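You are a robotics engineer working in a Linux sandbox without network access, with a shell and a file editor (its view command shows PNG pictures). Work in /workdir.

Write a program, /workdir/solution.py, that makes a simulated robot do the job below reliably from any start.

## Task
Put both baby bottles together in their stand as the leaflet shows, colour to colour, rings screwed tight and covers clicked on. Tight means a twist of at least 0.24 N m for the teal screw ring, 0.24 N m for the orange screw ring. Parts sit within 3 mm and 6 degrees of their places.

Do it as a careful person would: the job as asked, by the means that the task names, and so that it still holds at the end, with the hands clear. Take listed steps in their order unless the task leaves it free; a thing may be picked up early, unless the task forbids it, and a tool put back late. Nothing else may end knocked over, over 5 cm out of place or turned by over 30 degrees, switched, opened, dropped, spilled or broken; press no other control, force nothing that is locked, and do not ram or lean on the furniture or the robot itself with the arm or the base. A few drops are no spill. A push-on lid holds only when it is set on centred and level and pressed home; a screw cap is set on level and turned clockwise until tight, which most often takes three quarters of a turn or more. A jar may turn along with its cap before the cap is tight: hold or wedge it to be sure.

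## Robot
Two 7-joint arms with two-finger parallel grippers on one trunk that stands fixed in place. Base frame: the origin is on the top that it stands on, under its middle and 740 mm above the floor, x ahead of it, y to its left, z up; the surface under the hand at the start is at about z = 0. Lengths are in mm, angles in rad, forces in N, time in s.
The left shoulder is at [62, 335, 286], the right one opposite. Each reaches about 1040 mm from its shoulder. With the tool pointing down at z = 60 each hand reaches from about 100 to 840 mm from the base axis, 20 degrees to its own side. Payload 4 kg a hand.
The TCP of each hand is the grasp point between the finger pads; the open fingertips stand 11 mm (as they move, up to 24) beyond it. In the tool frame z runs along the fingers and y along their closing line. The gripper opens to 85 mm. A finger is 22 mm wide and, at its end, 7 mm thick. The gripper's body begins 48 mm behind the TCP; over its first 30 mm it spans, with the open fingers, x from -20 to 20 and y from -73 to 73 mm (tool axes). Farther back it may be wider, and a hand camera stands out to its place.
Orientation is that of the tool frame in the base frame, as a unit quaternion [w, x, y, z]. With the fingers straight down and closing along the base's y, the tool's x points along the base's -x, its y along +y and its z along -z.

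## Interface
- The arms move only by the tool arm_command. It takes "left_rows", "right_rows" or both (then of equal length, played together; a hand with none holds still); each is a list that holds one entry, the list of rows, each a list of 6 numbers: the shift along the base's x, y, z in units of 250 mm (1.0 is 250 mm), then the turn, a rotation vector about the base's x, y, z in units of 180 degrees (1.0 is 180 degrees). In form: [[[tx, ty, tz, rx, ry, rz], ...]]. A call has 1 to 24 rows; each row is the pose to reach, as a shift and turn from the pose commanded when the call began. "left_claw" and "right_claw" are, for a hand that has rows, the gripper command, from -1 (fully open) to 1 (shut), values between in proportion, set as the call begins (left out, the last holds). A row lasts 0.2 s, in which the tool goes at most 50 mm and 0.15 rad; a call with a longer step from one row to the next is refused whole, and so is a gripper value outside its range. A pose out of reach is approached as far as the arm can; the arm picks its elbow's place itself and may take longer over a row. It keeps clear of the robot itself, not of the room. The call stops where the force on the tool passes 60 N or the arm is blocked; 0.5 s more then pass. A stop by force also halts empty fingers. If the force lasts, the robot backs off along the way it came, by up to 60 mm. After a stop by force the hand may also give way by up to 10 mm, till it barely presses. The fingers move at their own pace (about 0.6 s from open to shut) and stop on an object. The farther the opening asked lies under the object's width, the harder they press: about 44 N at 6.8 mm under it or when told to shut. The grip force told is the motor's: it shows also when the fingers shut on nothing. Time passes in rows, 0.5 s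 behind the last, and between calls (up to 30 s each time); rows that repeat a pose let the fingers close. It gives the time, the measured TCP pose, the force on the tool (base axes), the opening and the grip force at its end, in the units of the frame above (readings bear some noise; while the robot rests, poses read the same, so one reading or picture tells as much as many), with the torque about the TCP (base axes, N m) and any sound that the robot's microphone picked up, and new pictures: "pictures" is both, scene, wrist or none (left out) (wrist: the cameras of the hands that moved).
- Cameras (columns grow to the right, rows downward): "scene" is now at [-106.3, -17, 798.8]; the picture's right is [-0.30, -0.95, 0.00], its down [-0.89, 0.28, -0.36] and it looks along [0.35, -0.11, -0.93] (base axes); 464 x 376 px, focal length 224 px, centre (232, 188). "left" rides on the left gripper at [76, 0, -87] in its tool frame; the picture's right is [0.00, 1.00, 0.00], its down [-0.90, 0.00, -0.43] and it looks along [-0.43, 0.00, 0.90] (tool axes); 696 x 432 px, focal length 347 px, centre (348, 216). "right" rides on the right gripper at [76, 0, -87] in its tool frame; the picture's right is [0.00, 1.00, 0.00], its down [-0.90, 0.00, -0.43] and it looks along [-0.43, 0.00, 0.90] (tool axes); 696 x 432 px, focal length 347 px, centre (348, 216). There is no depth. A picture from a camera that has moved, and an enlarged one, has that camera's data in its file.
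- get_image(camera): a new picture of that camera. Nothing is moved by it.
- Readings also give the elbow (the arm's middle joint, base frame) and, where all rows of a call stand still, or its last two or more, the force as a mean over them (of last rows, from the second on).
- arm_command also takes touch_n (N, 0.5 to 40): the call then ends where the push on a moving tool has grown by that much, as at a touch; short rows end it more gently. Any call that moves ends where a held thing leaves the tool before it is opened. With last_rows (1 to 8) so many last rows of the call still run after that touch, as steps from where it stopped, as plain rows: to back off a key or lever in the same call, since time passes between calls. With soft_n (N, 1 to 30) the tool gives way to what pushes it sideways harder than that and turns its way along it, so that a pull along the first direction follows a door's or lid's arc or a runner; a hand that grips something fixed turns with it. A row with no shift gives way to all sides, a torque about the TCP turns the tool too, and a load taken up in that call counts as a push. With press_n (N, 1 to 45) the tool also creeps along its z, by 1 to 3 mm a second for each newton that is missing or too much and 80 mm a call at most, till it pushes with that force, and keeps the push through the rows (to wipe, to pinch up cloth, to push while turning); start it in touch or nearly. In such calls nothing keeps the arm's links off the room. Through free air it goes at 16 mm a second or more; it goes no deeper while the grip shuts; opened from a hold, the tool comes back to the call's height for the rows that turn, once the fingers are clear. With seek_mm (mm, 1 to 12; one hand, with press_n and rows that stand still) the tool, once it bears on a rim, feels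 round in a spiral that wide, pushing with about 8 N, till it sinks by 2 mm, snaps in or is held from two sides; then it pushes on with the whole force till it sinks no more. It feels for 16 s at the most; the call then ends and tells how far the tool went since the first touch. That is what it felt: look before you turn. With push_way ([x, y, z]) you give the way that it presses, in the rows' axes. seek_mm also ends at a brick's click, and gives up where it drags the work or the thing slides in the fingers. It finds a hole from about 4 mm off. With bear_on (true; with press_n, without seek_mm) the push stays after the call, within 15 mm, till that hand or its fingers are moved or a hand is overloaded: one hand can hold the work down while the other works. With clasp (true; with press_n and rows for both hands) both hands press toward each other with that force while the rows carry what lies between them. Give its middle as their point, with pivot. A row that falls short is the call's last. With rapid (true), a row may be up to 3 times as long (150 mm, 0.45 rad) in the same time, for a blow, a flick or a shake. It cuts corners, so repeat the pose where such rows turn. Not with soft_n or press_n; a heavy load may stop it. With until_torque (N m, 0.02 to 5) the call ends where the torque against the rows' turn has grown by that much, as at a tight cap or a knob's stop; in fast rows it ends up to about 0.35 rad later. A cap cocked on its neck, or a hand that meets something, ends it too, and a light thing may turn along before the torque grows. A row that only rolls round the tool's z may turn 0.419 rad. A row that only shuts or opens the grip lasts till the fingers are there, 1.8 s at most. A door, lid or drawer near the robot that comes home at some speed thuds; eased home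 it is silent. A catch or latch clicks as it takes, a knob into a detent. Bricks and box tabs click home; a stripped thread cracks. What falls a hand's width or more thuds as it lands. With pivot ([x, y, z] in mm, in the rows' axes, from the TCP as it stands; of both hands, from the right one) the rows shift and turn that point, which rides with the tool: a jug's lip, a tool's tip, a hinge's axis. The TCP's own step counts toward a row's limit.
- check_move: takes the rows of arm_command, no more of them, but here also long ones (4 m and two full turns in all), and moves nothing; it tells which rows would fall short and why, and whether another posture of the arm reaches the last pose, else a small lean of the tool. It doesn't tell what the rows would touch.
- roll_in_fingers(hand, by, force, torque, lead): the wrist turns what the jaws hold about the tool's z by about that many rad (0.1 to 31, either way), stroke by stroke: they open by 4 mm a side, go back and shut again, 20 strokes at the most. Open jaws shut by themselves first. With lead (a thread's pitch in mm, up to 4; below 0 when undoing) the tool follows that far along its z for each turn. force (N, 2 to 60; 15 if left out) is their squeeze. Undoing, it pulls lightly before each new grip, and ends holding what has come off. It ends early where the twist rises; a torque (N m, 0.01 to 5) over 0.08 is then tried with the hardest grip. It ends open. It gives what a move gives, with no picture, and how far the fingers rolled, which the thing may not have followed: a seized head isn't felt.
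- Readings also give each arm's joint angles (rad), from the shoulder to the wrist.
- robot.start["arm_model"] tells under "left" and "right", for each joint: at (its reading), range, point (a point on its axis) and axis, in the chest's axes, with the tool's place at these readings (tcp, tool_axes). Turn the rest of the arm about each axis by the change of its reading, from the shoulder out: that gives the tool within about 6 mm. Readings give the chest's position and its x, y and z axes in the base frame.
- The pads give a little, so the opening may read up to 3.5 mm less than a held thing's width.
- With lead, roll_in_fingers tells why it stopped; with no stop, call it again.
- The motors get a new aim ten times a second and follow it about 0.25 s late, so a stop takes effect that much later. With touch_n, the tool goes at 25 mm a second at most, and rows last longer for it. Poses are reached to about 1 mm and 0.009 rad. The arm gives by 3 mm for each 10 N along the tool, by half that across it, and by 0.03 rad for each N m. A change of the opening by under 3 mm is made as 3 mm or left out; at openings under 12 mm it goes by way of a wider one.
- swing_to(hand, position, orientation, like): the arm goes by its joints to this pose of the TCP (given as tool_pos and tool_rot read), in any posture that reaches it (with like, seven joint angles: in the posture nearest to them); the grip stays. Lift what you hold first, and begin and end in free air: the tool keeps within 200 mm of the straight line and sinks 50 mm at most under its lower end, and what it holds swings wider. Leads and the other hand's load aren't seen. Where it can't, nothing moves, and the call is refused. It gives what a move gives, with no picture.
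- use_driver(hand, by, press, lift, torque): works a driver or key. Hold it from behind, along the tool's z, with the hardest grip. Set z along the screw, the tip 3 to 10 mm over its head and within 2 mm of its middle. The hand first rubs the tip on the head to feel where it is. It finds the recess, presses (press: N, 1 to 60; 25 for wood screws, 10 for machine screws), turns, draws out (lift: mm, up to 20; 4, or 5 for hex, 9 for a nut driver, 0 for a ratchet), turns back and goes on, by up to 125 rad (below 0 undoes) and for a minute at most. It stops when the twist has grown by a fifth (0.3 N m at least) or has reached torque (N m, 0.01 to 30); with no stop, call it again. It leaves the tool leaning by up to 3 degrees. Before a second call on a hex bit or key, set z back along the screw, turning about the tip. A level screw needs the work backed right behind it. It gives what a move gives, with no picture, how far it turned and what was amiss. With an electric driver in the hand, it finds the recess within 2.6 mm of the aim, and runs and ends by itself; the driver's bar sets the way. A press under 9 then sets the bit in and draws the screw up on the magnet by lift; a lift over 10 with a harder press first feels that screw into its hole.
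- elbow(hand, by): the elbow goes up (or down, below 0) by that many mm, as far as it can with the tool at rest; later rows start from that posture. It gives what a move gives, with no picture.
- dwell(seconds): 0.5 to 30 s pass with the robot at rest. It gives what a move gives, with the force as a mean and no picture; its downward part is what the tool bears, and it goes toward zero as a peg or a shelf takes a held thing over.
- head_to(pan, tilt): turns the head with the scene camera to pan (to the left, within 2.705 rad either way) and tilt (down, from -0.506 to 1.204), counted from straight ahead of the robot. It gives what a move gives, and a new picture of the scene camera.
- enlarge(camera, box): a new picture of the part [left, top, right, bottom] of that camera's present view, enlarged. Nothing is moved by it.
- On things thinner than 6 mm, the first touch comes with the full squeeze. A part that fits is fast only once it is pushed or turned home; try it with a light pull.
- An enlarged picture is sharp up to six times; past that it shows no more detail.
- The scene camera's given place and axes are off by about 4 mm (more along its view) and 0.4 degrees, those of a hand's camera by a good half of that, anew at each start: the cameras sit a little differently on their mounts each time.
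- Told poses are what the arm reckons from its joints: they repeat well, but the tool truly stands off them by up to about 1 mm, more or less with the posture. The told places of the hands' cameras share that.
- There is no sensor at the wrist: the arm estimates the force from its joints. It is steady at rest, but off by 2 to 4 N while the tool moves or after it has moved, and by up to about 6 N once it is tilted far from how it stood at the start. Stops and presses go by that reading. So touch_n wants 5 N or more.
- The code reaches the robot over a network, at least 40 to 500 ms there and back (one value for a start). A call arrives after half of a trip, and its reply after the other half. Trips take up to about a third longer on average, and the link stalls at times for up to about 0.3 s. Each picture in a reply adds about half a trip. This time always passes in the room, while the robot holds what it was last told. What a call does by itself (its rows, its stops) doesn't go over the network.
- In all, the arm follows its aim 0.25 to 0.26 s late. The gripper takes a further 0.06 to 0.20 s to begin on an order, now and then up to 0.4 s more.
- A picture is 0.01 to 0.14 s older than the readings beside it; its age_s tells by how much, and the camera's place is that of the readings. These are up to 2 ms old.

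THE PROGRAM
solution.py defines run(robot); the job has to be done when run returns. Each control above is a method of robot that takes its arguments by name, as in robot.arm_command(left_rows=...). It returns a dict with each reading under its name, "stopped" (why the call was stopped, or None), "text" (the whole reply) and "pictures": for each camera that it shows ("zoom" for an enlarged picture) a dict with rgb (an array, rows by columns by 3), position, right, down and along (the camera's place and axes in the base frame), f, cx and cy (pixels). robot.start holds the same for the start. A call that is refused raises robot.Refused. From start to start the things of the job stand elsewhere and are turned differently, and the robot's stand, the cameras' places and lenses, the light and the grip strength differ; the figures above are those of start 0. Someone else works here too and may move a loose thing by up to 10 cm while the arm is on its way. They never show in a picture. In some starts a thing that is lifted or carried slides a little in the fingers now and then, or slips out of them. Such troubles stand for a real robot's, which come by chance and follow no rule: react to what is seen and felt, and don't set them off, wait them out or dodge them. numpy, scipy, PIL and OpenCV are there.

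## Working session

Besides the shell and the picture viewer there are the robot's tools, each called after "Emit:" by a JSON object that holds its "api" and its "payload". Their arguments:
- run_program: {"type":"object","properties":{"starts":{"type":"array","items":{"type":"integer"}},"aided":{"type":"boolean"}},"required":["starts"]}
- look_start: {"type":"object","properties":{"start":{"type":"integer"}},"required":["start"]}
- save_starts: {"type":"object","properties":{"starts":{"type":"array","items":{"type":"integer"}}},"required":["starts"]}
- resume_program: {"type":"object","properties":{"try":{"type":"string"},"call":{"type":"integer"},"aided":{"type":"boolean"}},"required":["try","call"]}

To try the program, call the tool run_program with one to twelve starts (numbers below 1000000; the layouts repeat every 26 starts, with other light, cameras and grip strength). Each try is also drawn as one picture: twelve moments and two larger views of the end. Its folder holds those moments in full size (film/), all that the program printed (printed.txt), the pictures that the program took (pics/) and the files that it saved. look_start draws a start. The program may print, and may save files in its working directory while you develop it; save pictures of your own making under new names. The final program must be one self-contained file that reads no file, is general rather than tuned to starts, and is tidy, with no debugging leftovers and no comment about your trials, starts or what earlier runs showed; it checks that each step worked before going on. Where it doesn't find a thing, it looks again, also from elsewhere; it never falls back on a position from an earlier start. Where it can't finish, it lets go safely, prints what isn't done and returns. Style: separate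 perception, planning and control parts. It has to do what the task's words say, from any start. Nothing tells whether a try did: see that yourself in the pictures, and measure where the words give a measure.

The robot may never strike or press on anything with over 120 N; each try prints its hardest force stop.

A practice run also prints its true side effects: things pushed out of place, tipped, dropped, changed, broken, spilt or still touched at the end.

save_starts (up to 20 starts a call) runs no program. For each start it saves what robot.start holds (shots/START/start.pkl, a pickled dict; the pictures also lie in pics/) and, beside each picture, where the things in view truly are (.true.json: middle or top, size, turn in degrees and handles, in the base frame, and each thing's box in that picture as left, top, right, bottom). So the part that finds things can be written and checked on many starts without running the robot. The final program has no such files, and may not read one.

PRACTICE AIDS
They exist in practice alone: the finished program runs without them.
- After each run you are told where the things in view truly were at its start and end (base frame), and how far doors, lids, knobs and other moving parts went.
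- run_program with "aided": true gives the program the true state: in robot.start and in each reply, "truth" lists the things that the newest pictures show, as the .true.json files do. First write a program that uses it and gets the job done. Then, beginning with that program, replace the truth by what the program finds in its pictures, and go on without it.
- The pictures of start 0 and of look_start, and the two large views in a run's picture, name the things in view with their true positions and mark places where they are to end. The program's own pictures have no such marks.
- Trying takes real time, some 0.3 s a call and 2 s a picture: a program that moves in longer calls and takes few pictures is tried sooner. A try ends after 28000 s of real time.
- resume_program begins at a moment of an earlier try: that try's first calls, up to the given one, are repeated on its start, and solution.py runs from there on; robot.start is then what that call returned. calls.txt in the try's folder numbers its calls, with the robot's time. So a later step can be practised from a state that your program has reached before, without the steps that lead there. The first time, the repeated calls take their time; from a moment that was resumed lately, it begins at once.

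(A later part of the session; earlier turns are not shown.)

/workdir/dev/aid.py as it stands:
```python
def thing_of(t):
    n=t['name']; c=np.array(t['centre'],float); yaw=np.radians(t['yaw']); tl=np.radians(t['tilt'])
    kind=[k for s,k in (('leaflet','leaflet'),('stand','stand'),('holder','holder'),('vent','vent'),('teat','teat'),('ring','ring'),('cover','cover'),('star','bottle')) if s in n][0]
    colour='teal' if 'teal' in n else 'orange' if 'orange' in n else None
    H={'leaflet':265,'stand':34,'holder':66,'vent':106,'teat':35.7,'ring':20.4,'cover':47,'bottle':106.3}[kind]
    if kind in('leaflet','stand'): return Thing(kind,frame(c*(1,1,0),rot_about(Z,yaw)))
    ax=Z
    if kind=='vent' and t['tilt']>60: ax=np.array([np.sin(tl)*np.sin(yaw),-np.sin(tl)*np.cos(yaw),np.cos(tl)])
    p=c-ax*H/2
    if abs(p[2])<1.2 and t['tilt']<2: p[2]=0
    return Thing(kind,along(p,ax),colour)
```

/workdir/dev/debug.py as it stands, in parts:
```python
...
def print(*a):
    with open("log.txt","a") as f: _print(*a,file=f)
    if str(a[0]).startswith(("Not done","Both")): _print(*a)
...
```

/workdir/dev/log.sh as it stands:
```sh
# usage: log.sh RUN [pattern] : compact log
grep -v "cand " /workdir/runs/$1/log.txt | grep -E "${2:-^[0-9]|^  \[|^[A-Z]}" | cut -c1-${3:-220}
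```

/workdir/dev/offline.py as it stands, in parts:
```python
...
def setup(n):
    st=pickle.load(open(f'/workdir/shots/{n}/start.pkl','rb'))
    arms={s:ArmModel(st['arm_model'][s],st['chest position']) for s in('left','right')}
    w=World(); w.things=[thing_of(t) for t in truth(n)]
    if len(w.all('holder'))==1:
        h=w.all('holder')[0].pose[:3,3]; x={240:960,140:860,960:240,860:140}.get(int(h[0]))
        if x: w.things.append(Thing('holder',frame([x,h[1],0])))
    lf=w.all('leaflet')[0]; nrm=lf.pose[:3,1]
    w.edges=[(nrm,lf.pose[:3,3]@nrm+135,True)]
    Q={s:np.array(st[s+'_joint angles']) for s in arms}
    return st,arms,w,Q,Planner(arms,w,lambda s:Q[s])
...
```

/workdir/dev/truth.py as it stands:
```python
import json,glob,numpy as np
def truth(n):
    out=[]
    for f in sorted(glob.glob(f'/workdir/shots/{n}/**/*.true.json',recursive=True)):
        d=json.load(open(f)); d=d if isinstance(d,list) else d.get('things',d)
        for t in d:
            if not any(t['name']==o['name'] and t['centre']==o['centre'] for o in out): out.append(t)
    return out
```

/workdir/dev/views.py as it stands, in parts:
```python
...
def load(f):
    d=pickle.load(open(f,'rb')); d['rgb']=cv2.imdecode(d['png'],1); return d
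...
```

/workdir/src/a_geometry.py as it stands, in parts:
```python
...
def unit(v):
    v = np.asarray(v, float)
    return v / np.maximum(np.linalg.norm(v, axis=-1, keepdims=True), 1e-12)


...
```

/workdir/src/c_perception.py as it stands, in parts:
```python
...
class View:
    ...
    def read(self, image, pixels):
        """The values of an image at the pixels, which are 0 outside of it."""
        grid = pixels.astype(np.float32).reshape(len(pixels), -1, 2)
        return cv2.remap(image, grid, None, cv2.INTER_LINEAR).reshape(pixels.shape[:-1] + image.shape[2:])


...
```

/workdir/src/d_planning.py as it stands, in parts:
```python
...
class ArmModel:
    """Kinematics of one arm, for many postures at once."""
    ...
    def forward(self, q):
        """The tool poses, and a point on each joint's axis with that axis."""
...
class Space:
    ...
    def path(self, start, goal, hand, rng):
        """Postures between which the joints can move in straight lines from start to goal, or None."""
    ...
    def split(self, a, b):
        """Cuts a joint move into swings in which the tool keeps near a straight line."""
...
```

```bash
cd /workdir; for n in 104 108 110; do echo == $n; sh dev/log.sh 029_start$n "" 200; done
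```

```text
== 104
  [102] calibrate left teal ring [211.52  25.87  -1.93   0.56   2.75] [-0.   -0.08 -0.13 -0.08  0.05 -0.24  0.08  0.03  0.37] [(np.float64(1.0), np.float64(1.0)), (np.float64(0.96), np.float64(1.0)), 
  [130] calibrate right teal ring [212.13  26.01   2.72  -2.    -3.58] [-0.16 -0.01 -0.15  0.08  0.15  0.56  0.08 -0.14 -0.41] [(np.float64(0.95), np.float64(1.0)), (np.float64(1.0), np.float64(1.0)),
  [168] lower teal bottle [-0.5  0.8  0.9] [-1.8 -0.5  1.1] 38.4 13.9
172 s: the bottle of the teal bottle is in place
  [199] lower orange bottle [-0.1 -0.3  1.1] [-1.1  1.7  3.6] 38.4 14.3
204 s: the bottle of the orange bottle is in place
  [257] lower vent [ 0.3  0.3 -0.6] [0.1 1.1 0.5] 35.5 10.4
261 s: the vent of the teal bottle is in place
283 s: the vent is no longer in the right hand
287 s: the vent is no longer in the right hand
313 s: the vent is no longer in the right hand
315 s: the vent is no longer in the right hand
  [365] lower vent [-0.1 -0.4 37.8] [-3.6  2.  -0.5] 35.5 10.5
  [373] lower vent [-0.4 -1.  80.3] [-2.9  1.   2.8] 35.5 10.8
  [415] SWING right [1.274, 0.642, -0.059, 1.681, -2.505, -1.312, 0.616] [0.829, 0.427, -0.038, 1.647, -1.527, 0.128, 0.015] [0.106, 0.049, 0.122, 0.901, -0.03, 0.501, -1.824] [68. 84. 56. 49. 57. 49.
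415 s: swing_to was refused: it found no way there; nothing moved
  [454] SWING right [1.15, 0.461, -0.079, 1.733, -1.508, -0.269, 0.506] [1.05, 0.293, -0.045, 1.753, -0.509, 0.778, 0.33] [0.106, 0.049, 0.122, 0.901, -0.03, 0.501, -1.824] [48. 46. 45. 66. 48. 45. 51
454 s: swing_to was refused: it found no way there; nothing moved
  [492] SWING right [1.234, 0.311, -0.086, 1.913, -1.491, -0.337, 0.515] [1.248, 0.129, 0.023, 1.825, -0.654, 0.448, 0.32] [0.106, 0.049, 0.122, 0.901, -0.03, 0.501, -1.824] [45. 73. 47. 53. 60. 52. 4
492 s: swing_to was refused: it found no way there; nothing moved
  [530] SWING right [1.026, 0.332, -0.155, 1.871, -1.395, -0.11, 0.696] [0.681, 0.139, -0.291, 1.839, -0.355, 0.892, 0.616] [0.106, 0.049, 0.122, 0.901, -0.03, 0.501, -1.824] [48. 45. 47. 49. 47. 46. 
530 s: swing_to was refused: it found no way there; nothing moved
Not done: the vent of the orange bottle, the teat of the teal bottle, the teat of the orange bottle, the ring of the teal bottle, the ring of the orange bottle, the cover of the teal bottle, the cover
== 108
  [40] calibrate left teat [ 4.3483e+02 -8.2590e+01 -7.0000e-02 -1.0000e-02  1.4500e+00] [ 0.26 -0.15 -3.29 -0.28 -0.15 -0.18  0.02  0.29  3.47] [(np.float64(1.0), np.float64(1.0)), (np.float64(1.0), 
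40 s: the left camera's views of the teat do not agree
  [67] calibrate left orange ring [ 8.1744e+02  1.3104e+02  8.2000e-01 -2.0000e-02 -2.0200e+00] [ 0.06  0.07 -0.23 -0.32 -0.18  0.86  0.26  0.11 -0.64] [(np.float64(1.0), np.float64(1.0)), (np.float64
  [94] calibrate right teat [436.12 -82.21  -1.18  -1.34   6.25] [-0.25 -0.47 -0.78  0.58  0.04  3.24 -0.33  0.42 -2.45] [(np.float64(0.99), np.float64(1.0)), (np.float64(1.0), np.float64(1.0)), (np.f
94 s: the right camera's views of the teat do not agree
  [112] calibrate right orange ring [ 8.1676e+02  1.3035e+02  1.3000e-01 -1.3400e+00  1.1100e+00] [-0.    0.16 -0.32 -0.06 -0.06  0.57  0.07 -0.1  -0.25] [(np.float64(0.93), np.float64(1.0)), (np.floa
  [152] lower teal bottle [-0.1 -0.7  0.7] [-0.2 -1.1  2.8] 38.4 10.1
158 s: the bottle of the teal bottle is in place
  [189] lower orange bottle [-0.6 -0.2  0.6] [-0.1 -0.5  2.6] 38.9 9.2
193 s: the bottle of the orange bottle is in place
  [229] lower vent [-0.1  0.6 -0.6] [ 2.4 -0.4  0.2] 36.0 7.6
234 s: the vent of the teal bottle is in place
  [325] lower vent [ 0.2  0.2 -0.7] [4.  1.6 2.7] 36.0 7.6
329 s: the vent of the orange bottle is in place
  [364] lower teat [ 0.9 -0.3  9.2] [-1.7 -0.5  1.8] 25.2 4.0
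  [374] lower teat [0.6 0.1 7.9] [-0.6 -0.6  0.3] 28.1 10.3
  [421] lower teat [ 0.1  0.3 -0.4] [-0.4 -0.8 -0.6] 28.8 11.6
425 s: the teat of the teal bottle is in place
  [455] lower teat [0.7 0.8 7.8] [-1.3 -0.5 -0.1] 28.3 11.5
  [466] lower teat [ 0.5 -0.4 -0.1] [ 0.7 -0.3 -0.7] 28.3 12.0
470 s: the teat of the orange bottle is in place
  [506] lower teal ring [-0.4 -0.2  0.4] [-0.9 -0.7  2.1] 52.8 17.1
  [546] stroke [[0.0, 135.7], [0.9, 136.7], [1.7, 136.0], [2.6, 135.8], [3.5, 134.0], [4.3, 133.0], [5.2, 132.3]] 130.1
  [576] stroke [[5.2, 132.3], [6.1, 132.0], [6.9, 131.3], [7.8, 130.4], [8.7, 129.9], [9.5, 128.8], [10.4, 128.9]] 130.1
  [596] stroke [[6.1, 132.0], [6.9, 131.3], [7.8, 130.4], [8.7, 129.9], [9.5, 128.8], [10.4, 128.9], [11.3, 129.2]] 130.1
  [640] twist 0.05 0.28 [ 0.4  -0.02  0.33] [-0.28  0.4  -0.38] [ 1.  -0.7  0.4] 29.1 29.2 53.3 52.8
  [644] twist 0.05 0.28 [0.21 0.   0.22] [-0.19  0.14 -0.48] [-0.4  0.8  0.2] 29.0 28.2 52.8 52.8
  [649] twist 0.05 0.28 [-0.17  0.02 -0.31] [0.17 0.06 0.17] [-0.7 -0.3 -0.2] 28.7 26.9 52.8 52.3
  [653] twist 0.05 0.28 [-0.11  0.21 -0.54] [ 0.43 -0.04  0.46] [ 1.5  0.2 -0.4] 28.7 26.5 52.8 52.1
  [663] twist 0.38 0.28 [ 0.11  0.1  -0.25] [ 0.02  0.08 -0.33] [-2.6 -1.   1.1] 29.1 28.5 52.8 52.8
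  [667] twist 0.38 0.28 [-0.23 -0.12 -0.48] [0.18 0.11 0.24] [-3.9  1.4  1.6] 29.5 28.1 52.8 52.8
  [671] twist 0.38 0.28 [-0.39 -0.03 -0.2 ] [-0.04  0.03  0.  ] [-3.4  0.3  0.9] 28.9 27.9 52.8 52.3
  [675] twist 0.38 0.28 [-0.56  0.29 -0.54] [0.32 0.09 0.27] [-1.2  0.8  2.9] 28.4 26.2 52.8 52.1
The teal ring took a twist of 0.38 N m.
695 s: the ring of the teal bottle is in place
  [725] lower orange ring [ 0.3 -0.4 -1. ] [-1.2 -0.4  2.9] 52.8 16.9
  [764] stroke [[0.0, 135.7], [0.9, 137.0], [1.7, 136.3], [2.6, 135.8], [3.5, 133.8], [4.3, 132.9], [5.2, 132.1]] 130.1
  [794] stroke [[5.2, 132.1], [6.1, 132.7], [6.9, 131.6], [7.8, 130.7], [8.7, 129.7], [9.5, 128.7], [10.4, 128.0]] 130.1
  [820] stroke [[7.8, 130.7], [8.7, 129.7], [9.5, 128.7], [10.4, 128.0], [11.3, 126.9], [12.1, 126.7], [13.0, 126.5]] 130.1
821 s: the orange ring has not run down its thread
  [854] stroke [[0.0, 132.7], [0.9, 127.5], [1.7, 127.5], [2.6, 127.9]] 130.1
856 s: the orange ring has not run down its thread
  [891] stroke [[0.0, 133.1], [0.9, 130.2], [1.7, 129.7], [2.6, 129.1], [3.5, 126.5], [4.3, 126.5], [5.2, 126.5]] 130.1
892 s: the orange ring has not run down its thread
913 s: the stand or the top of its orange bottle is not where it was
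920 s: stopped in row 4 (right hand): the force on the tool passed its limit at 64 N (the readings are from after the stop); the commanded pose is now the measured one
997 s: not found: teat
1079 s: not found: teat
1159 s: not found: teat
1241 s: not found: teat
1316 s: not found: teat
Not done: the teat of the orange bottle, the ring of the orange bottle, the cover of the teal bottle, the cover of the orange bottle
== 110
  [40] calibrate left orange ring [493.43 -36.94  -3.02   0.65   0.96] [-0.1   0.15  0.34  0.2   0.    0.3  -0.1  -0.16 -0.64] [(np.float64(0.97), np.float64(1.0)), (np.float64(1.0), np.float64(1.0)),
  [63] calibrate right orange ring [494.08 -37.55   2.24   0.    -5.51] [-0.09  0.1   0.28 -0.03 -0.14 -0.66  0.13  0.04  0.38] [(np.float64(0.99), np.float64(1.0)), (np.float64(0.98), np.float64(1.0)
  [100] lower teal bottle [ 0.7 -0.1  0.3] [-1.7  0.5  3.5] 38.7 10.1
106 s: the bottle of the teal bottle is in place
  [134] lower orange bottle [-0.  -0.   0.6] [-1.1  0.1  4.3] 38.7 9.4
139 s: the bottle of the orange bottle is in place
  [174] SWING left [1.063, 0.29, 0.021, 1.737, 1.801, -0.049, 0.302] [0.941, 0.363, -0.08, 1.733, 0.733, 1.322, 1.047] [0.333, 0.047, 0.037, 0.904, -0.003, 0.499, -1.969] [46. 55. 47. 47. 65. 74. 81. 
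174 s: swing_to was refused: it found no way there; nothing moved
  [208] SWING left [0.426, 0.695, 0.059, 1.562, 2.522, -1.368, -0.703] [0.705, 0.527, -0.019, 1.666, 1.726, 0.329, 0.246] [0.333, 0.047, 0.037, 0.904, -0.003, 0.499, -1.969] [166. 162. 180. 190. 197. 
208 s: swing_to was refused: it found no way there; nothing moved
  [245] SWING left [0.571, 0.508, -0.007, 1.559, 2.077, -0.682, -0.215] [0.759, 0.434, -0.04, 1.647, 1.403, 0.319, 0.417] [0.333, 0.047, 0.037, 0.904, -0.003, 0.499, -1.969] [126. 129. 134. 142. 150. 
245 s: swing_to was refused: it found no way there; nothing moved
  [281] SWING left [0.731, 0.525, 0.005, 1.73, 1.927, 0.031, -0.4] [1.076, 0.471, -0.069, 1.773, 0.87, 1.408, 0.828] [0.333, 0.047, 0.037, 0.904, -0.003, 0.497, -1.969] [159. 137. 115.  93.  71.  50. 
281 s: swing_to was refused: it found no way there; nothing moved
  [314] SWING left [0.372, 0.471, 0.087, 2.037, 2.124, -0.925, -0.84] [0.657, 0.418, 0.003, 1.884, 1.429, 0.198, 0.104] [0.333, 0.047, 0.037, 0.904, -0.003, 0.499, -1.969] [160. 195. 206. 210. 215. 22
314 s: swing_to was refused: it found no way there; nothing moved
  [348] SWING left [0.534, 0.56, 0.094, 1.681, 2.578, -1.15, -0.922] [0.774, 0.527, 0.002, 1.737, 1.693, 0.398, 0.132] [0.333, 0.047, 0.037, 0.904, -0.003, 0.499, -1.969] [164. 161. 165. 166. 174. 180
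348 s: swing_to was refused: it found no way there; nothing moved
Not done: the vent of the teal bottle, the vent of the orange bottle, the teat of the teal bottle, the teat of the orange bottle, the ring of the teal bottle, the ring of the orange bottle, the cover 
```

```bash
cd /workdir; for n in 106 109 125 111 113 115 124; do echo == $n; sh dev/log.sh 029_start$n "^[0-9]|^[A-Z]|lower" 160; done; cat dev/tr.py; cat dev/views.py
```

```text
== 106
66 s: the right camera's views of the teat do not agree
92 s: the right camera's views of the teat do not agree
     v18 lower:r@158 | held teal bottle,False,0.72,0.73,0.74,0.7,0.9 | ends,-0.99 | stand,0.95,0.57,1.4
  [166] lower teal bottle [0.2 0.6 0.2] [0.3 0.  1.2] 38.4 11.1
     v19 lower:r@163 | held teal bottle,False,0.7,0.71,0.74,0.2,0.9 | ends,-1.0 | stand,0.94,0.54,0.8
170 s: the bottle of the teal bottle is in place
     v25 lower:r@197 | held orange bottle,False,0.86,0.87,0.67,0.4,0.5 | stand,0.96,0.24,1.3 | teal bottle,teal,0.88,1.0,1.2
  [202] lower orange bottle [ 0.2  0.7 -0. ] [ 0.7 -0.1  1. ] 38.9 10.9
     v26 lower:r@199 | held orange bottle,False,0.85,0.86,0.67,0.3,0.5 | stand,0.93,0.23,1.2 | teal bottle,teal,0.89,1.0,0.6
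207 s: the bottle of the orange bottle is in place
     v32 lower:r@232 | held vent,False,0.72,0.81,0.9,0.5,11.1 | teal bottle,teal,0.86,0.38,0.2 | orange bottle,orange,0.37,0.7,0.9
     v33 lower:r@239 | held vent,False,0.46,0.52,0.89,0.2,1.8
239 s: the vent is no longer in the right hand
276 s: the vent slipped out of the right hand
290 s: the vent is no longer in the right hand
     v46 lower:r@348 | held vent,False,0.82,0.83,0.9,0.4,0.5 | stand,0.55,0.27,1.2 | teal bottle,teal,0.83,0.77,0.6 | orange bottle,orange,0.37,0.74,1.1
  [357] lower vent [-0.1  0.5 -0.8] [ 0.2  1.  -2.3] 36.1 7.5
     v47 lower:r@353 | held vent,False,0.52,0.54,0.9,0.5,3.8 | stand,0.82,0.31,1.7 | teal bottle,teal,0.55,0.78,0.2
362 s: the vent of the teal bottle is in place
389 s: swing_to was refused: it found no way there; nothing moved
     v59 lower:r@437 | held vent,False,0.74,0.75,0.78,0.3,0.6 | orange bottle,orange,0.66,0.74,1.0
  [448] lower vent [ 0.2  0.  -0.7] [-0.5  0.1 -2.9] 36.1 7.8
     v60 lower:r@443 | held vent,True,0.68,0.79,0.75,0.6,10.0 | vent,teal,1.0,1.0,1.1 | orange bottle,orange,0.73,0.29,0.5
== 109
     v12 lower:l@99 | held teal bottle,False,0.69,0.69,0.72,0.4,0.1 | ends,-0.45 | stand,0.85,0.77,0.9
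  [109] lower teal bottle [ 0.1 -0.5  0.8] [-0.9  0.4  3.5] 38.8 11.2
     v13 lower:l@104 | held teal bottle,False,0.68,0.68,0.73,0.5,0.3 | ends,-0.47 | stand,0.84,0.76,0.1
114 s: the bottle of the teal bottle is in place
     v19 lower:l@137 | held orange bottle,False,0.65,0.65,0.7,1.3,0.1 | stand,0.92,0.38,0.9 | teal bottle,teal,0.89,0.52,0.9
  [146] lower orange bottle [ 0.1 -0.5  0.7] [-1.5  0.   1.4] 38.8 12.4
     v20 lower:l@140 | held orange bottle,False,0.64,0.65,0.71,1.1,0.2 | stand,0.93,0.36,0.2 | teal bottle,teal,0.87,0.48,0.6
150 s: the bottle of the orange bottle is in place
173 s: swing_to was refused: it found no way there; nothing moved
     v32 lower:l@218 | held vent,False,0.88,0.89,0.89,0.5,1.3 | stand,0.66,0.26,2.0 | teal bottle,teal,0.8,0.8,1.7 | orange bottle,orange,0.58,0.75,2.7
  [229] lower vent [ 0.1 -0.3 -0.9] [-3.3 -0.3 -1. ] 36.0 7.7
     v33 lower:l@225 | held vent,False,0.57,0.58,0.89,0.2,2.5 | teal bottle,teal,0.66,0.76,2.2
234 s: the vent of the teal bottle is in place
     v39 lower:r@280 | held vent,False,0.7,0.78,0.79,0.3,27.8 | orange bottle,orange,0.66,0.3,0.7
  [292] lower vent [0.8 0.3 0.4] [0.4 2.3 3.4] 36.5 9.8
     v40 lower:r@287 | held vent,True,0.5,0.73,0.83,0.1,30.7 | vent,teal,1.0,1.0,1.1 | orange bottle,orange,0.88,0.27,0.6
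== 125
     v12 lower:r@92 | held teal bottle,False,0.61,0.61,0.73,0.8,0.7 | ends,-0.78 | stand,0.9,0.58,0.9
  [102] lower teal bottle [-0.1 -0.1  1. ] [ 0.2 -1.1  3.8] 38.4 15.0
     v13 lower:r@97 | held teal bottle,False,0.57,0.59,0.73,0.4,1.1 | ends,-0.76 | stand,0.86,0.58,0.4
107 s: the bottle of the teal bottle is in place
     v19 lower:l@143 | held orange bottle,False,0.57,0.6,0.78,0.3,20.4 | stand,0.79,0.34,1.7 | teal bottle,teal,0.86,0.75,1.4
  [152] lower orange bottle [ 0.1 -0.4 -0.2] [-0.6  2.1  2.7] 38.9 14.9
     v20 lower:l@147 | held orange bottle,False,0.57,0.61,0.77,0.5,20.0 | stand,0.68,0.33,1.1 | teal bottle,teal,0.88,0.76,0.5
157 s: the bottle of the orange bottle is in place
     v26 lower:l@188 | held vent,False,0.78,0.81,0.89,0.6,2.7 | teal bottle,teal,0.98,0.78,0.5 | orange bottle,orange,0.88,0.85,0.9
  [198] lower vent [ 0.2 -0.3  0.2] [0.1 3.3 0.8] 36.0 12.7
     v27 lower:l@193 | held vent,False,0.5,0.56,0.9,0.7,15.9 | stand,0.72,0.23,0.6 | teal bottle,teal,0.65,0.76,1.2 | orange bottle,orange,0.62,1.0,0.5
203 s: the vent of the teal bottle is in place
     v33 lower:l@235 | held vent,False,0.87,0.93,0.74,1.1,2.6 | orange bottle,orange,0.74,0.83,1.4
  [246] lower vent [-0.2 -0.1 -0.3] [-1.3  0.1  2. ] 36.5 9.6
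     v34 lower:l@243 | held vent,True,0.65,0.9,0.75,0.2,13.1 | vent,teal,1.0,0.34,2.5 | orange bottle,orange,0.74,0.31,1.9
== 111
     v12 lower:l@101 | held teal bottle,False,0.62,0.64,0.71,0.4,0.8 | stand,0.91,0.46,0.7
  [111] lower teal bottle [-0.1 -0.8  1.4] [ 3.3 -1.6  0.8] 38.8 15.4
     v13 lower:l@105 | held teal bottle,False,0.61,0.61,0.7,0.5,0.3 | stand,0.91,0.49,0.5
117 s: the bottle of the teal bottle is in place
     v19 lower:l@138 | held orange bottle,False,0.64,0.65,0.74,0.5,1.5 | stand,0.93,0.42,0.8 | teal bottle,teal,0.83,0.73,0.4
  [148] lower orange bottle [ 0.1 -0.1  1.2] [ 1.3 -0.3  2.2] 38.8 16.3
     v20 lower:l@142 | held orange bottle,False,0.62,0.65,0.72,0.5,1.6 | stand,0.91,0.42,0.4 | teal bottle,teal,0.86,0.7,0.2
154 s: the bottle of the orange bottle is in place
     v26 lower:l@185 | held vent,False,0.77,0.8,0.94,0.2,15.8 | teal bottle,teal,0.94,0.75,2.2 | orange bottle,orange,0.58,0.98,2.9
  [197] lower vent [0.3 0.6 0.5] [0.3 0.5 1.6] 36.0 11.2
     v27 lower:l@192 | held vent,True,0.09,0.46,0.87,1.5,18.9 | stand,0.41,0.55,5.8 | teal bottle,teal,0.53,0.86,2.7 | orange bottle,orange,0.42,1.0,11.2
202 s: the vent of the teal bottle is in place
224 s: the left hand fell short by 8 mm
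226 s: swing_to was refused: it found no way there; nothing moved
     v37 lower:l@261 | held vent,False,0.85,0.9,0.86,0.3,2.4 | orange bottle,orange,0.87,0.9,0.6
  [273] lower vent [-0.5  0.1 -0.4] [ 1.9  0.6 -0.8] 36.0 9.0
     v38 lower:l@268 | held vent,False,0.53,0.55,0.86,0.2,2.1 | vent,teal,0.36,0.57,8.7 | orange bottle,orange,0.85,0.73,0.4
277 s: the vent of the orange bottle is in place
299 s: the stand or the top of its teal bottle is not where it was
456 s: the vent has not reached its place yet
633 s: the vent has not reached its place yet
671 s: no way to take the vent
676 s: no way to take the vent
682 s: no way to take the vent
Not done: the vent of the teal bottle, the teat of the teal bottle, the teat of the orange bottle, the ring of the teal bottle, the ring of the orange bottle, t
== 113
69 s: the right camera's views of the orange ring do not agree
     v15 lower:r@128 | held teal bottle,False,0.77,0.77,0.65,0.2,0.2
  [138] lower teal bottle [ 0.3 -0.4  1. ] [0.4 1.4 3.7] 38.3 15.1
     v16 lower:r@132 | held teal bottle,False,0.76,0.77,0.65,0.4,0.4
143 s: the bottle of the teal bottle is in place
     v22 lower:r@167 | held orange bottle,False,0.69,0.69,0.72,0.1,0.3 | stand,0.79,0.49,0.4 | teal bottle,teal,0.91,1.0,1.4
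  [175] lower orange bottle [-0.4 -0.3  1.2] [0.4 2.8 5.8] 38.3 13.7
     v23 lower:r@169 | held orange bottle,False,0.67,0.68,0.72,0.1,0.8 | stand,0.78,0.47,0.0 | teal bottle,teal,0.9,1.0,0.9
180 s: the bottle of the orange bottle is in place
     v29 lower:r@215 | held vent,False,0.74,0.74,0.9,0.5,0.2 | teal bottle,teal,0.74,0.48,1.5
  [227] lower vent [ 0.6 -0.1  8.4] [1.4 2.8 4.7] 36.4 10.0
     v30 lower:r@222 | held vent,False,0.51,0.52,0.91,0.8,1.2 | teal bottle,teal,0.66,0.88,13.6 | orange bottle,orange,0.52,0.36,2.1
     v31 lower:r@231 | held vent,False,0.74,0.74,0.9,0.7,0.2 | teal bottle,teal,0.71,0.44,14.4
  [243] lower vent [ 0.3 -0.1 -0.3] [2.2 2.2 1.4] 36.4 10.7
     v32 lower:r@238 | held vent,False,0.49,0.49,0.9,0.3,1.0 | teal bottle,teal,0.68,0.87,13.5 | orange bottle,orange,0.5,0.38,2.3
248 s: the vent of the teal bottle is in place
     v38 lower:r@278 | held vent,False,0.79,0.81,0.9,0.6,1.4 | vent,teal,1.0,1.0,9.6 | orange bottle,orange,0.88,0.78,1.0
     v39 lower:r@286 | held vent,False,0.55,0.59,0.89,0.5,2.0 | stand,0.67,0.48,5.5 | vent,teal,0.98,0.46,1.6 | orange bottle,orange,0.41,0.77,0.1 | stand,0.53,
286 s: the stand or the top of its orange bottle is not where it was
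295 s: the vent slipped out of the right hand
353 s: swing_to was refused: it found no way there; nothing moved
401 s: not found: vent
437 s: swing_to was refused: it found no way there; nothing moved
486 s: not found: vent
522 s: swing_to was refused: it found no way there; nothing moved
569 s: not found: vent
602 s: swing_to was refused: it found no way there; nothing moved
648 s: not found: vent
683 s: swing_to was refused: it found no way there; nothing moved
728 s: not found: vent
Not done: the bottle of the orange bottle, the vent of the orange bottle, the teat of the teal bottle, the teat of the orange bottle, the ring of the teal bottl
== 115
     v12 lower:l@112 | held teal bottle,False,0.62,0.61,0.7,0.4,1.0 | stand,0.9,0.48,0.4
  [122] lower teal bottle [ 0.3  0.5 -0. ] [-2.5  0.   1.1] 38.0 17.9
     v13 lower:l@117 | held teal bottle,False,0.59,0.6,0.68,0.5,1.2 | stand,0.91,0.51,0.2
128 s: the bottle of the teal bottle is in place
     v19 lower:l@152 | held orange bottle,False,0.69,0.7,0.69,1.1,1.6 | stand,0.82,0.47,0.3 | teal bottle,teal,0.68,0.91,0.9
  [163] lower orange bottle [-0.2  0.3  0.2] [ 0.7  1.4 -0.7] 38.4 17.7
     v20 lower:l@157 | held orange bottle,False,0.65,0.67,0.7,0.2,2.2 | stand,0.83,0.49,0.1 | teal bottle,teal,0.66,0.74,0.1
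169 s: the bottle of the orange bottle is in place
     v26 lower:r@209 | held vent,False,0.71,0.78,0.9,0.3,13.6 | teal bottle,teal,0.97,0.78,2.5
     v27 lower:r@217 | held vent,False,0.39,0.45,0.88,0.6,14.9
217 s: the vent is no longer in the right hand
     v35 lower:r@271 | held vent,False,0.74,0.79,0.87,0.5,17.1 | teal bottle,teal,0.97,0.77,1.1
     v36 lower:r@276 | held vent,False,0.37,0.44,0.88,0.3,15.6
276 s: the vent is no longer in the right hand
     v44 lower:r@331 | held vent,False,0.74,0.8,0.88,0.3,15.7 | teal bottle,teal,0.97,0.79,0.5
     v45 lower:r@336 | held vent,False,0.38,0.44,0.88,0.3,16.5
336 s: the vent is no longer in the right hand
     v53 lower:r@394 | held vent,False,0.74,0.78,0.88,0.4,11.3 | teal bottle,teal,0.97,0.78,0.4
     v54 lower:r@402 | held vent,False,0.34,0.43,0.88,0.7,17.8
402 s: the vent is no longer in the right hand
     v62 lower:r@454 | held vent,False,0.79,0.78,0.9,0.1,11.5 | teal bottle,teal,0.98,0.82,0.5
     v63 lower:r@460 | held vent,False,0.44,0.45,0.89,0.4,6.2
460 s: the vent is no longer in the right hand
     v71 lower:r@513 | held vent,False,0.76,0.77,0.91,0.6,2.9 | teal bottle,teal,0.97,0.78,0.3
     v72 lower:r@519 | held vent,False,0.4,0.44,0.91,0.1,14.3
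519 s: the vent is no longer in the right hand
Not done: the vent of the teal bottle, the vent of the orange bottle, the teat of the teal bottle, the teat of the orange bottle, the ring of the teal bottle, t
== 124
     v12 lower:l@99 | held teal bottle,False,0.77,0.78,0.73,0.4,0.2 | stand,0.89,0.54,0.7
  [104] lower teal bottle [0.3 0.2 0.3] [-0.9  0.4  3.6] 38.4 16.2
     v13 lower:l@101 | held teal bottle,False,0.74,0.74,0.73,0.1,0.0 | stand,0.87,0.52,0.4
108 s: the bottle of the teal bottle is in place
     v19 lower:l@131 | held orange bottle,False,0.58,0.6,0.72,0.1,0.9 | stand,0.92,0.35,0.9 | teal bottle,teal,0.99,0.34,0.7
  [141] lower orange bottle [ 0.5 -0.8  0.6] [-1.7  1.5  4.5] 38.4 18.2
     v20 lower:l@136 | held orange bottle,False,0.58,0.59,0.73,0.2,0.8 | stand,0.91,0.34,0.8 | teal bottle,teal,0.99,0.32,0.9
146 s: the bottle of the orange bottle is in place
172 s: swing_to was refused: it found no way there; nothing moved
209 s: swing_to was refused: it found no way there; nothing moved
242 s: swing_to was refused: it found no way there; nothing moved
279 s: swing_to was refused: it found no way there; nothing moved
318 s: swing_to was refused: it found no way there; nothing moved
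353 s: swing_to was refused: it found no way there; nothing moved
Not done: the vent of the teal bottle, the vent of the orange bottle, the teat of the teal bottle, the teat of the orange bottle, the ring of the teal bottle, t
import sys; sys.path.insert(0,'/workdir/dev')
from views import load
import numpy as np
np.set_printoptions(precision=1,suppress=True,linewidth=200)
run=sys.argv[1]; keys=sys.argv[2].split(',')
H={'vent':106,'teat':35.7,'ring':20.4,'cover':47,'bottle':106.3,'stand':34,'holder':66}
for k in sys.argv[3:]:
    d=load(f'/workdir/runs/{run}/view{int(k):03d}.pkl'); out=[]
    B=[(a,p) for a,b,c,p in d['things']]+([(d['load'][0],d['tool']@d['hold'])] if d.get('load') else [])
    for t in d['truth']:
        for key in keys:
            if (key if key!='bottle' else 'star') in t['name']:
                c=np.array(t['centre']); e=min(((p[:3,3]+p[:3,2]*H[key]/2-c) for a,p in B if a==key),key=np.linalg.norm,default=None)
                out.append(f"{t['name'][:9]} {c} t{t['tilt']} err{e}")
    print(k,d['where'],d['tool'][:3,3].round() if 'tool' in d else '',' | '.join(out))
import sys,pickle,glob,cv2,numpy as np
def load(f):
    d=pickle.load(open(f,'rb')); d['rgb']=cv2.imdecode(d['png'],1); return d
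if __name__=='__main__':
    run=sys.argv[1]; fs=sorted(glob.glob(f'/workdir/runs/{run}/view*.pkl'))
    if len(sys.argv)==2:
        for f in fs:
            d=pickle.load(open(f,'rb')); print(f[-7:-4],d['clock'],d['where'],d.get('side'),d.get('width'),d.get('load'),d['tool'][:3,3].round() if 'tool' in d else '')
    else:
        cols=int(sys.argv[2]); sc=float(sys.argv[3]); ims=[]
        for k in sys.argv[4:]:
            d=load(fs[int(k)]); im=cv2.resize(d['rgb'][...,::-1],None,fx=sc,fy=sc,interpolation=cv2.INTER_AREA); cv2.putText(im,f"{k} {d['where']} {d['clock']}",(3,14),0,0.5,(0,255,255),1); ims.append(im)
        h=max(i.shape[0] for i in ims); w=max(i.shape[1] for i in ims); M=np.zeros((-(-len(ims)//cols)*h,cols*w,3),np.uint8)
        for k,i in enumerate(ims): r,c=divmod(k,cols); M[r*h:r*h+i.shape[0],c*w:c*w+i.shape[1]]=i
        cv2.imwrite('/workdir/view/v.png',M)
```

```bash
cd /workdir; grep -h SWING runs/029_*/log.txt | cut -c1-400 | head -30; grep -n -i swing runs/029_start124/calls.txt | sed -n '18,30p' | cut -c1-420; ls runs/029_start124 | head -20
```

```text
  [415] SWING right [1.274, 0.642, -0.059, 1.681, -2.505, -1.312, 0.616] [0.829, 0.427, -0.038, 1.647, -1.527, 0.128, 0.015] [0.106, 0.049, 0.122, 0.901, -0.03, 0.501, -1.824] [68. 84. 56. 49. 57. 49. 48. 75. 89.] [60. 59. 55. 86. 62. 82. 57. 71. 83.]
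  [454] SWING right [1.15, 0.461, -0.079, 1.733, -1.508, -0.269, 0.506] [1.05, 0.293, -0.045, 1.753, -0.509, 0.778, 0.33] [0.106, 0.049, 0.122, 0.901, -0.03, 0.501, -1.824] [48. 46. 45. 66. 48. 45. 51. 46. 45.] [68. 56. 58. 69. 57. 56. 55. 57. 87.]
  [492] SWING right [1.234, 0.311, -0.086, 1.913, -1.491, -0.337, 0.515] [1.248, 0.129, 0.023, 1.825, -0.654, 0.448, 0.32] [0.106, 0.049, 0.122, 0.901, -0.03, 0.501, -1.824] [45. 73. 47. 53. 60. 52. 46. 46. 52.] [ 58.  61.  56.  56.  60.  55.  56. 114.  92.]
  [530] SWING right [1.026, 0.332, -0.155, 1.871, -1.395, -0.11, 0.696] [0.681, 0.139, -0.291, 1.839, -0.355, 0.892, 0.616] [0.106, 0.049, 0.122, 0.901, -0.03, 0.501, -1.824] [48. 45. 47. 49. 47. 46. 46. 45. 47.] [63. 56. 59. 56. 55. 55. 92. 59. 63.]
  [389] SWING right [0.653, 0.789, -0.002, 0.885, -0.154, 0.403, 0.276] [1.058, 0.731, 0.105, 1.499, -1.239, -0.94, 0.486] [0.443, 0.045, 0.157, 0.908, -0.031, 0.497, -1.976] [200. 179. 158. 136. 114.  92.  71.  50.  61.] [ 82.  67.  83.  64.  77.  55.  65.  72. 111.]
  [173] SWING left [0.845, 0.546, 0.068, 1.874, 2.211, -0.993, -0.909] [0.997, 0.527, -0.023, 1.687, 1.529, 0.032, 0.292] [0.126, 0.047, 0.136, 0.901, -0.017, 0.508, -1.658] [46. 45. 45. 45. 60. 53. 48. 58. 53.] [55. 60. 58. 60. 65. 59. 58. 64. 69.]
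  [174] SWING left [1.063, 0.29, 0.021, 1.737, 1.801, -0.049, 0.302] [0.941, 0.363, -0.08, 1.733, 0.733, 1.322, 1.047] [0.333, 0.047, 0.037, 0.904, -0.003, 0.499, -1.969] [46. 55. 47. 47. 65. 74. 81. 46. 47.] [62. 75. 55. 63. 66. 64. 57. 76. 62.]
  [208] SWING left [0.426, 0.695, 0.059, 1.562, 2.522, -1.368, -0.703] [0.705, 0.527, -0.019, 1.666, 1.726, 0.329, 0.246] [0.333, 0.047, 0.037, 0.904, -0.003, 0.499, -1.969] [166. 162. 180. 190. 197. 203. 203. 183. 163.] [90. 82. 74. 67. 60. 64. 55. 70. 57.]
  [245] SWING left [0.571, 0.508, -0.007, 1.559, 2.077, -0.682, -0.215] [0.759, 0.434, -0.04, 1.647, 1.403, 0.319, 0.417] [0.333, 0.047, 0.037, 0.904, -0.003, 0.499, -1.969] [126. 129. 134. 142. 150. 154. 155. 143. 131.] [59. 65. 60. 64. 57. 64. 56. 65. 56.]
  [281] SWING left [0.731, 0.525, 0.005, 1.73, 1.927, 0.031, -0.4] [1.076, 0.471, -0.069, 1.773, 0.87, 1.408, 0.828] [0.333, 0.047, 0.037, 0.904, -0.003, 0.497, -1.969] [159. 137. 115.  93.  71.  50.  57.  66.  51.] [ 64.  68. 100.  85.  67.  91.  65.  59.  61.]
  [314] SWING left [0.372, 0.471, 0.087, 2.037, 2.124, -0.925, -0.84] [0.657, 0.418, 0.003, 1.884, 1.429, 0.198, 0.104] [0.333, 0.047, 0.037, 0.904, -0.003, 0.499, -1.969] [160. 195. 206. 210. 215. 221. 223. 208. 190.] [82. 82. 77. 72. 67. 61. 57. 68. 59.]
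  [348] SWING left [0.534, 0.56, 0.094, 1.681, 2.578, -1.15, -0.922] [0.774, 0.527, 0.002, 1.737, 1.693, 0.398, 0.132] [0.333, 0.047, 0.037, 0.904, -0.003, 0.499, -1.969] [164. 161. 165. 166. 174. 180. 174. 156. 139.] [65. 60. 65. 58. 59. 66. 75. 62. 69.]
  [226] SWING left [0.202, 1.059, -0.024, 0.67, -0.175, 0.703, -0.11] [0.834, 0.779, 0.031, 1.185, -1.297, -0.183, 0.072] [0.387, 0.049, 0.094, 0.897, -0.01, 0.508, -1.948] [330. 313. 291. 265. 238. 214. 188. 156. 120.] [107.  88.  69. 103.  81.  60.  74.  79.  83.]
  [218] SWING left [0.3, 0.405, -0.021, 1.892, 1.677, -0.241, 0.398] [0.929, 0.335, -0.109, 1.778, 0.816, 1.17, 1.198] [0.319, 0.051, 0.03, 0.894, -0.026, 0.51, -1.963] [250. 253. 253. 219. 184. 149. 114.  80.  48.] [93. 83. 73. 61. 62. 96. 68. 70. 62.]
  [392] SWING left [0.202, 1.316, 0.473, 0.564, 1.504, -0.901, -1.623] [0.236, 0.847, 0.259, 1.012, 0.653, 0.078, -2.067] [0.319, 0.051, 0.03, 0.894, -0.026, 0.51, -1.963] [319. 322. 325. 327. 328. 325. 323. 320. 318.] [ 65.  61.  56. 112. 106. 100.  94.  89.  83.]
  [295] SWING right [0.166, 0.838, -0.49, 1.285, 0.239, 1.393, 2.117] [-0.03, 0.968, -0.544, 1.323, 0.015, 1.503, 2.441] [0.052, 0.047, 0.056, 0.904, -0.005, 0.499, -1.974] [221. 210. 199. 189. 179. 170. 162. 154. 147.] [ 93.  99. 105. 111.  55.  60.  64.  69.  73.]
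  [353] SWING right [-0.016, 0.049, -0.017, 0.904, -0.003, 0.496, 2.489] [0.101, 0.479, -0.284, 0.904, -1.133, -0.498, 1.942] [0.049, 0.047, 0.059, 0.904, -0.028, 0.496, -0.717] [325. 329. 332. 335. 336. 337. 336. 335. 332.] [ 80.  86.  92.  98. 104.  56.  60.  64.  68.]
  [437] SWING right [-0.016, 0.054, -0.021, 0.892, 0.007, 0.508, 2.471] [0.101, 0.481, -0.286, 0.898, -1.128, -0.492, 1.933] [0.068, 0.047, 0.077, 0.894, -0.017, 0.513, -0.473] [326. 330. 333. 335. 337. 337. 337. 335. 332.] [ 80.  87.  93.  99. 104.  56.  60.  65.  68.]
  [522] SWING right [-0.037, 0.052, -0.038, 0.894, -0.002, 0.506, 2.477] [0.091, 0.48, -0.295, 0.899, -1.132, -0.493, 1.936] [0.052, 0.047, 0.065, 0.906, -0.033, 0.496, -0.454] [326. 330. 333. 335. 337. 337. 337. 335. 332.] [ 80.  87.  94. 100. 105.  57.  61.  66.  69.]
  [602] SWING right [-0.024, 0.052, -0.03, 0.894, 0.007, 0.508, 2.473] [0.097, 0.48, -0.291, 0.899, -1.128, -0.492, 1.934] [0.124, 0.047, 0.14, 0.901, -0.028, 0.504, -0.461] [326. 329. 333. 335. 337. 337. 337. 335. 332.] [ 80.  87.  93.  99. 105.  56.  61.  65.  69.]
  [683] SWING right [-0.047, 0.051, -0.056, 0.901, 0.017, 0.499, 2.471] [0.086, 0.48, -0.304, 0.902, -1.123, -0.496, 1.933] [0.119, 0.049, 0.138, 0.895, -0.042, 0.511, -0.45] [325. 329. 332. 335. 336. 337. 336. 335. 332.] [ 80.  87.  94. 100. 106.  57.  62.  66.  70.]
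  [172] SWING left [0.625, 0.44, 0.019, 1.492, 2.278, -1.112, -0.271] [0.813, 0.379, -0.021, 1.646, 1.494, 0.103, 0.365] [0.386, 0.044, 0.091, 0.908, -0.009, 0.496, -2.0] [ 59.  54.  49.  49.  56.  66.  80.  92. 101.] [63. 59. 64. 57. 64. 55. 64. 72. 60.]
  [209] SWING left [0.649, 0.508, 0.077, 1.813, 2.049, -0.463, -0.321] [0.818, 0.412, -0.005, 1.81, 1.385, 0.436, 0.334] [0.386, 0.044, 0.091, 0.908, -0.009, 0.496, -2.002] [164. 165. 166. 166. 166. 155. 142. 130. 119.] [69. 61. 72. 63. 73. 64. 97. 89. 81.]
  [242] SWING left [0.565, 0.508, 0.072, 1.953, 2.185, -0.965, -0.86] [0.708, 0.417, 0.002, 1.892, 1.531, 0.061, -0.114] [0.386, 0.045, 0.091, 0.908, -0.009, 0.496, -2.002] [ 80.  97. 123. 132. 139. 148. 159. 168. 169.] [56. 56. 60. 58. 67. 61. 71. 64. 57.]
  [279] SWING left [0.532, 0.536, 0.047, 1.805, 1.983, -0.709, -0.374] [0.766, 0.425, -0.011, 1.807, 1.347, 0.309, 0.313] [0.386, 0.045, 0.091, 0.908, -0.009, 0.496, -2.002] [161. 162. 165. 169. 175. 176. 168. 153. 138.] [65. 60. 55. 57. 60. 67. 57. 63. 94.]
  [318] SWING left [0.696, 0.438, 0.051, 1.85, 1.696, -0.182, -0.274] [0.99, 0.315, -0.083, 1.808, 0.717, 1.329, 0.993] [0.386, 0.045, 0.091, 0.908, -0.009, 0.496, -2.002] [162. 167. 147. 127. 107.  89.  71.  53.  78.] [62. 65. 91. 79. 64. 85. 61. 65. 55.]
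  [353] SWING left [0.579, 0.504, 0.086, 1.951, 2.192, -0.969, -0.871] [0.737, 0.397, -0.001, 1.852, 1.615, 0.215, 0.116] [0.384, 0.045, 0.091, 0.908, -0.007, 0.496, -2.002] [ 79. 100. 129. 135. 144. 155. 164. 167. 155.] [55. 56. 61. 55. 65. 58. 68. 61. 95.]
34:34 71.2 s swing_to
35:35 73.0 s swing_to
36:36 75.7 s swing_to
37:37 77.7 s swing_to
40:40 82.1 s swing_to
51:51 96.8 s swing_to
63:63 112.6 s swing_to
74:74 127.4 s swing_to
75:75 129.1 s swing_to
91:91 153.7 s swing_to
92:92 158.2 s swing_to
101:101 172.1 s swing_to
103:103 174.6 s swing_to
calls.txt
film
film.png
log.txt
pics
printed.txt
solution.py
start.pkl
view000.pkl
view001.pkl
view002.pkl
view003.pkl
view004.pkl
view005.pkl
view006.pkl
view007.pkl
view008.pkl
view009.pkl
view010.pkl
view011.pkl
```

```bash
cd /workdir; cat dev/offline.py; cat > dev/t_swing.py <<'E'
import sys,glob,re,pickle; sys.path.insert(0,'/workdir/dev')
exec(''.join(open(f).read() for f in sorted(glob.glob('/workdir/src/[a-f]_*.py'))))
np.set_printoptions(precision=2,suppress=True,linewidth=200)
for f in sorted(glob.glob('runs/029_*/log.txt')):
    st=pickle.load(open(f.replace('log.txt','start.pkl'),'rb'))
    for l in open(f):
        if 'SWING' in l:
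            side=l.split()[2]; a,b,o=[np.array(eval(x)) for x in re.findall(r'\[[^\[\]]*,[^\[\]]*\]',l)[:3]]
            arm=ArmModel(st['arm_model'][side],st['chest position'])
            T,P,_=arm.forward(np.linspace(a,b,21)); p=T[:,:3,3]
            d=unit(p[-1]-p[0]); off=np.linalg.norm(np.cross(p-p[0],d),axis=1).max()
            ang=Rotation.from_matrix(T[0,:3,:3].T@T[-1,:3,:3]).magnitude()
            print(f[10:18],side[0],p[0].round(),p[-1].round(),'off %.0f sink %.0f rise %.0f ang %.2f'%(off,p[[0,-1],2].min()-p[:,2].min(),p[:,2].max()-p[[0,-1],2].max(),ang),'tilt',np.arccos(-T[::5,2,2]))
E
python3 dev/t_swing.py
```

```text
import sys,glob,pickle,time,json,numpy as np
sys.path.insert(0,'/workdir/dev')
from truth import truth
for f in sorted(glob.glob('/workdir/src/[abcd]_*.py')): exec(compile(open(f).read(),f,'exec'))
exec(open('/workdir/dev/aid.py').read())
def setup(n):
    st=pickle.load(open(f'/workdir/shots/{n}/start.pkl','rb'))
    arms={s:ArmModel(st['arm_model'][s],st['chest position']) for s in('left','right')}
    w=World(); w.things=[thing_of(t) for t in truth(n)]
    if len(w.all('holder'))==1:
        h=w.all('holder')[0].pose[:3,3]; x={240:960,140:860,960:240,860:140}.get(int(h[0]))
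        if x: w.things.append(Thing('holder',frame([x,h[1],0])))
    lf=w.all('leaflet')[0]; nrm=lf.pose[:3,1]
    w.edges=[(nrm,lf.pose[:3,3]@nrm+135,True)]
    Q={s:np.array(st[s+'_joint angles']) for s in arms}
    return st,arms,w,Q,Planner(arms,w,lambda s:Q[s])
LOG=[]
SEEN=[]
def DEBUG(*a): print(*a)
tart104/ r [321. -10. 173.] [496. 241. 369.] off 75 sink 0 rise 0 ang 1.35 tilt [0.7  0.66 0.8  0.97 1.07]
tart104/ r [373. 287. 308.] [199. 172. 277.] off 75 sink 0 rise 20 ang 1.12 tilt [0.98 0.99 0.91 0.75 0.52]
tart104/ r [314. 239. 323.] [173. 230. 382.] off 48 sink 0 rise 5 ang 0.84 tilt [0.98 1.03 1.03 0.97 0.85]
tart104/ r [340. 247. 322.] [235.  75. 300.] off 60 sink 0 rise 21 ang 1.08 tilt [0.96 0.96 0.86 0.68 0.44]
tart106/ r [748. 223. 402.] [654. 144. 377.] off 82 sink 0 rise 23 ang 0.95 tilt [1.07 1.27 1.41 1.47 1.47]
tart109/ l [ 213. -113.  173.] [ 441. -269.  275.] off 41 sink 0 rise 0 ang 1.24 tilt [0.7  0.71 0.79 0.87 0.93]
tart110/ l [ 388. -264.  411.] [427. 117. 285.] off 118 sink 0 rise 2 ang 1.44 tilt [1.1  1.11 1.   0.83 0.7 ]
tart110/ l [372.  19. 172.] [661. -68. 307.] off 100 sink 5 rise 0 ang 1.53 tilt [0.7  0.62 0.74 0.9  1.03]
tart110/ l [ 509. -167.  306.] [ 618. -102.  355.] off 52 sink 0 rise 7 ang 0.77 tilt [0.88 0.98 1.05 1.06 1.03]
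tart110/ l [ 586. -126.  258.] [418. 108. 273.] off 53 sink 0 rise 11 ang 1.23 tilt [0.9  0.97 0.96 0.91 0.9 ]
tart110/ l [367.  21. 172.] [592.  -3. 251.] off 39 sink 0 rise 0 ang 1.11 tilt [0.71 0.68 0.73 0.79 0.83]
tart110/ l [375.  14. 174.] [631. -61. 277.] off 88 sink 1 rise 0 ang 1.30 tilt [0.49 0.55 0.73 0.89 0.99]
tart111/ l [911. 107. 212.] [ 698. -268.  364.] off 59 sink 0 rise 0 ang 0.81 tilt [0.73 0.93 1.11 1.22 1.24]
tart112/ l [625.  64. 259.] [447.  85. 285.] off 31 sink 0 rise 5 ang 0.89 tilt [0.85 0.88 0.86 0.78 0.7 ]
tart112/ l [938.  50. 168.] [965. 268. 383.] off 79 sink 0 rise 4 ang 1.76 tilt [1.1  1.3  1.4  1.38 1.25]
tart113/ r [ 486. -114.  139.] [ 426. -138.  122.] off 5 sink 0 rise 0 ang 0.46 tilt [0.32 0.41 0.51 0.6  0.7 ]
tart113/ r [ 644. -328.  926.] [ 830. -262.  823.] off 93 sink 0 rise 16 ang 1.92 tilt [1.69 1.84 1.98 2.01 1.89]
tart113/ r [ 645. -327.  926.] [ 830. -259.  825.] off 94 sink 0 rise 16 ang 1.91 tilt [1.69 1.84 1.98 2.02 1.9 ]
tart113/ r [ 643. -329.  927.] [ 830. -264.  825.] off 93 sink 0 rise 17 ang 1.91 tilt [1.69 1.84 1.98 2.02 1.9 ]
tart113/ r [ 644. -327.  926.] [ 830. -260.  825.] off 94 sink 0 rise 17 ang 1.92 tilt [1.69 1.84 1.98 2.02 1.9 ]
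tart113/ r [ 644. -328.  926.] [ 830. -264.  825.] off 93 sink 0 rise 17 ang 1.92 tilt [1.69 1.84 1.98 2.02 1.9 ]
tart124/ l [ 380. -151.  336.] [ 563. -176.  401.] off 67 sink 0 rise 9 ang 0.97 tilt [0.79 0.94 1.07 1.13 1.11]
tart124/ l [490. -97. 199.] [579. -43. 291.] off 42 sink 0 rise 0 ang 0.69 tilt [0.69 0.79 0.87 0.91 0.91]
tart124/ l [312. -42. 173.] [551. -66. 250.] off 45 sink 0 rise 0 ang 1.01 tilt [0.7  0.69 0.73 0.79 0.83]
tart124/ l [461. -93. 203.] [581. -54. 278.] off 43 sink 0 rise 0 ang 0.83 tilt [0.75 0.8  0.85 0.88 0.88]
tart124/ l [ 536. -102.  254.] [396. 125. 285.] off 73 sink 0 rise 3 ang 1.19 tilt [0.84 0.89 0.85 0.76 0.7 ]
tart124/ l [311. -41. 173.] [580. -56. 289.] off 55 sink 0 rise 0 ang 1.26 tilt [0.69 0.67 0.73 0.83 0.92]
```

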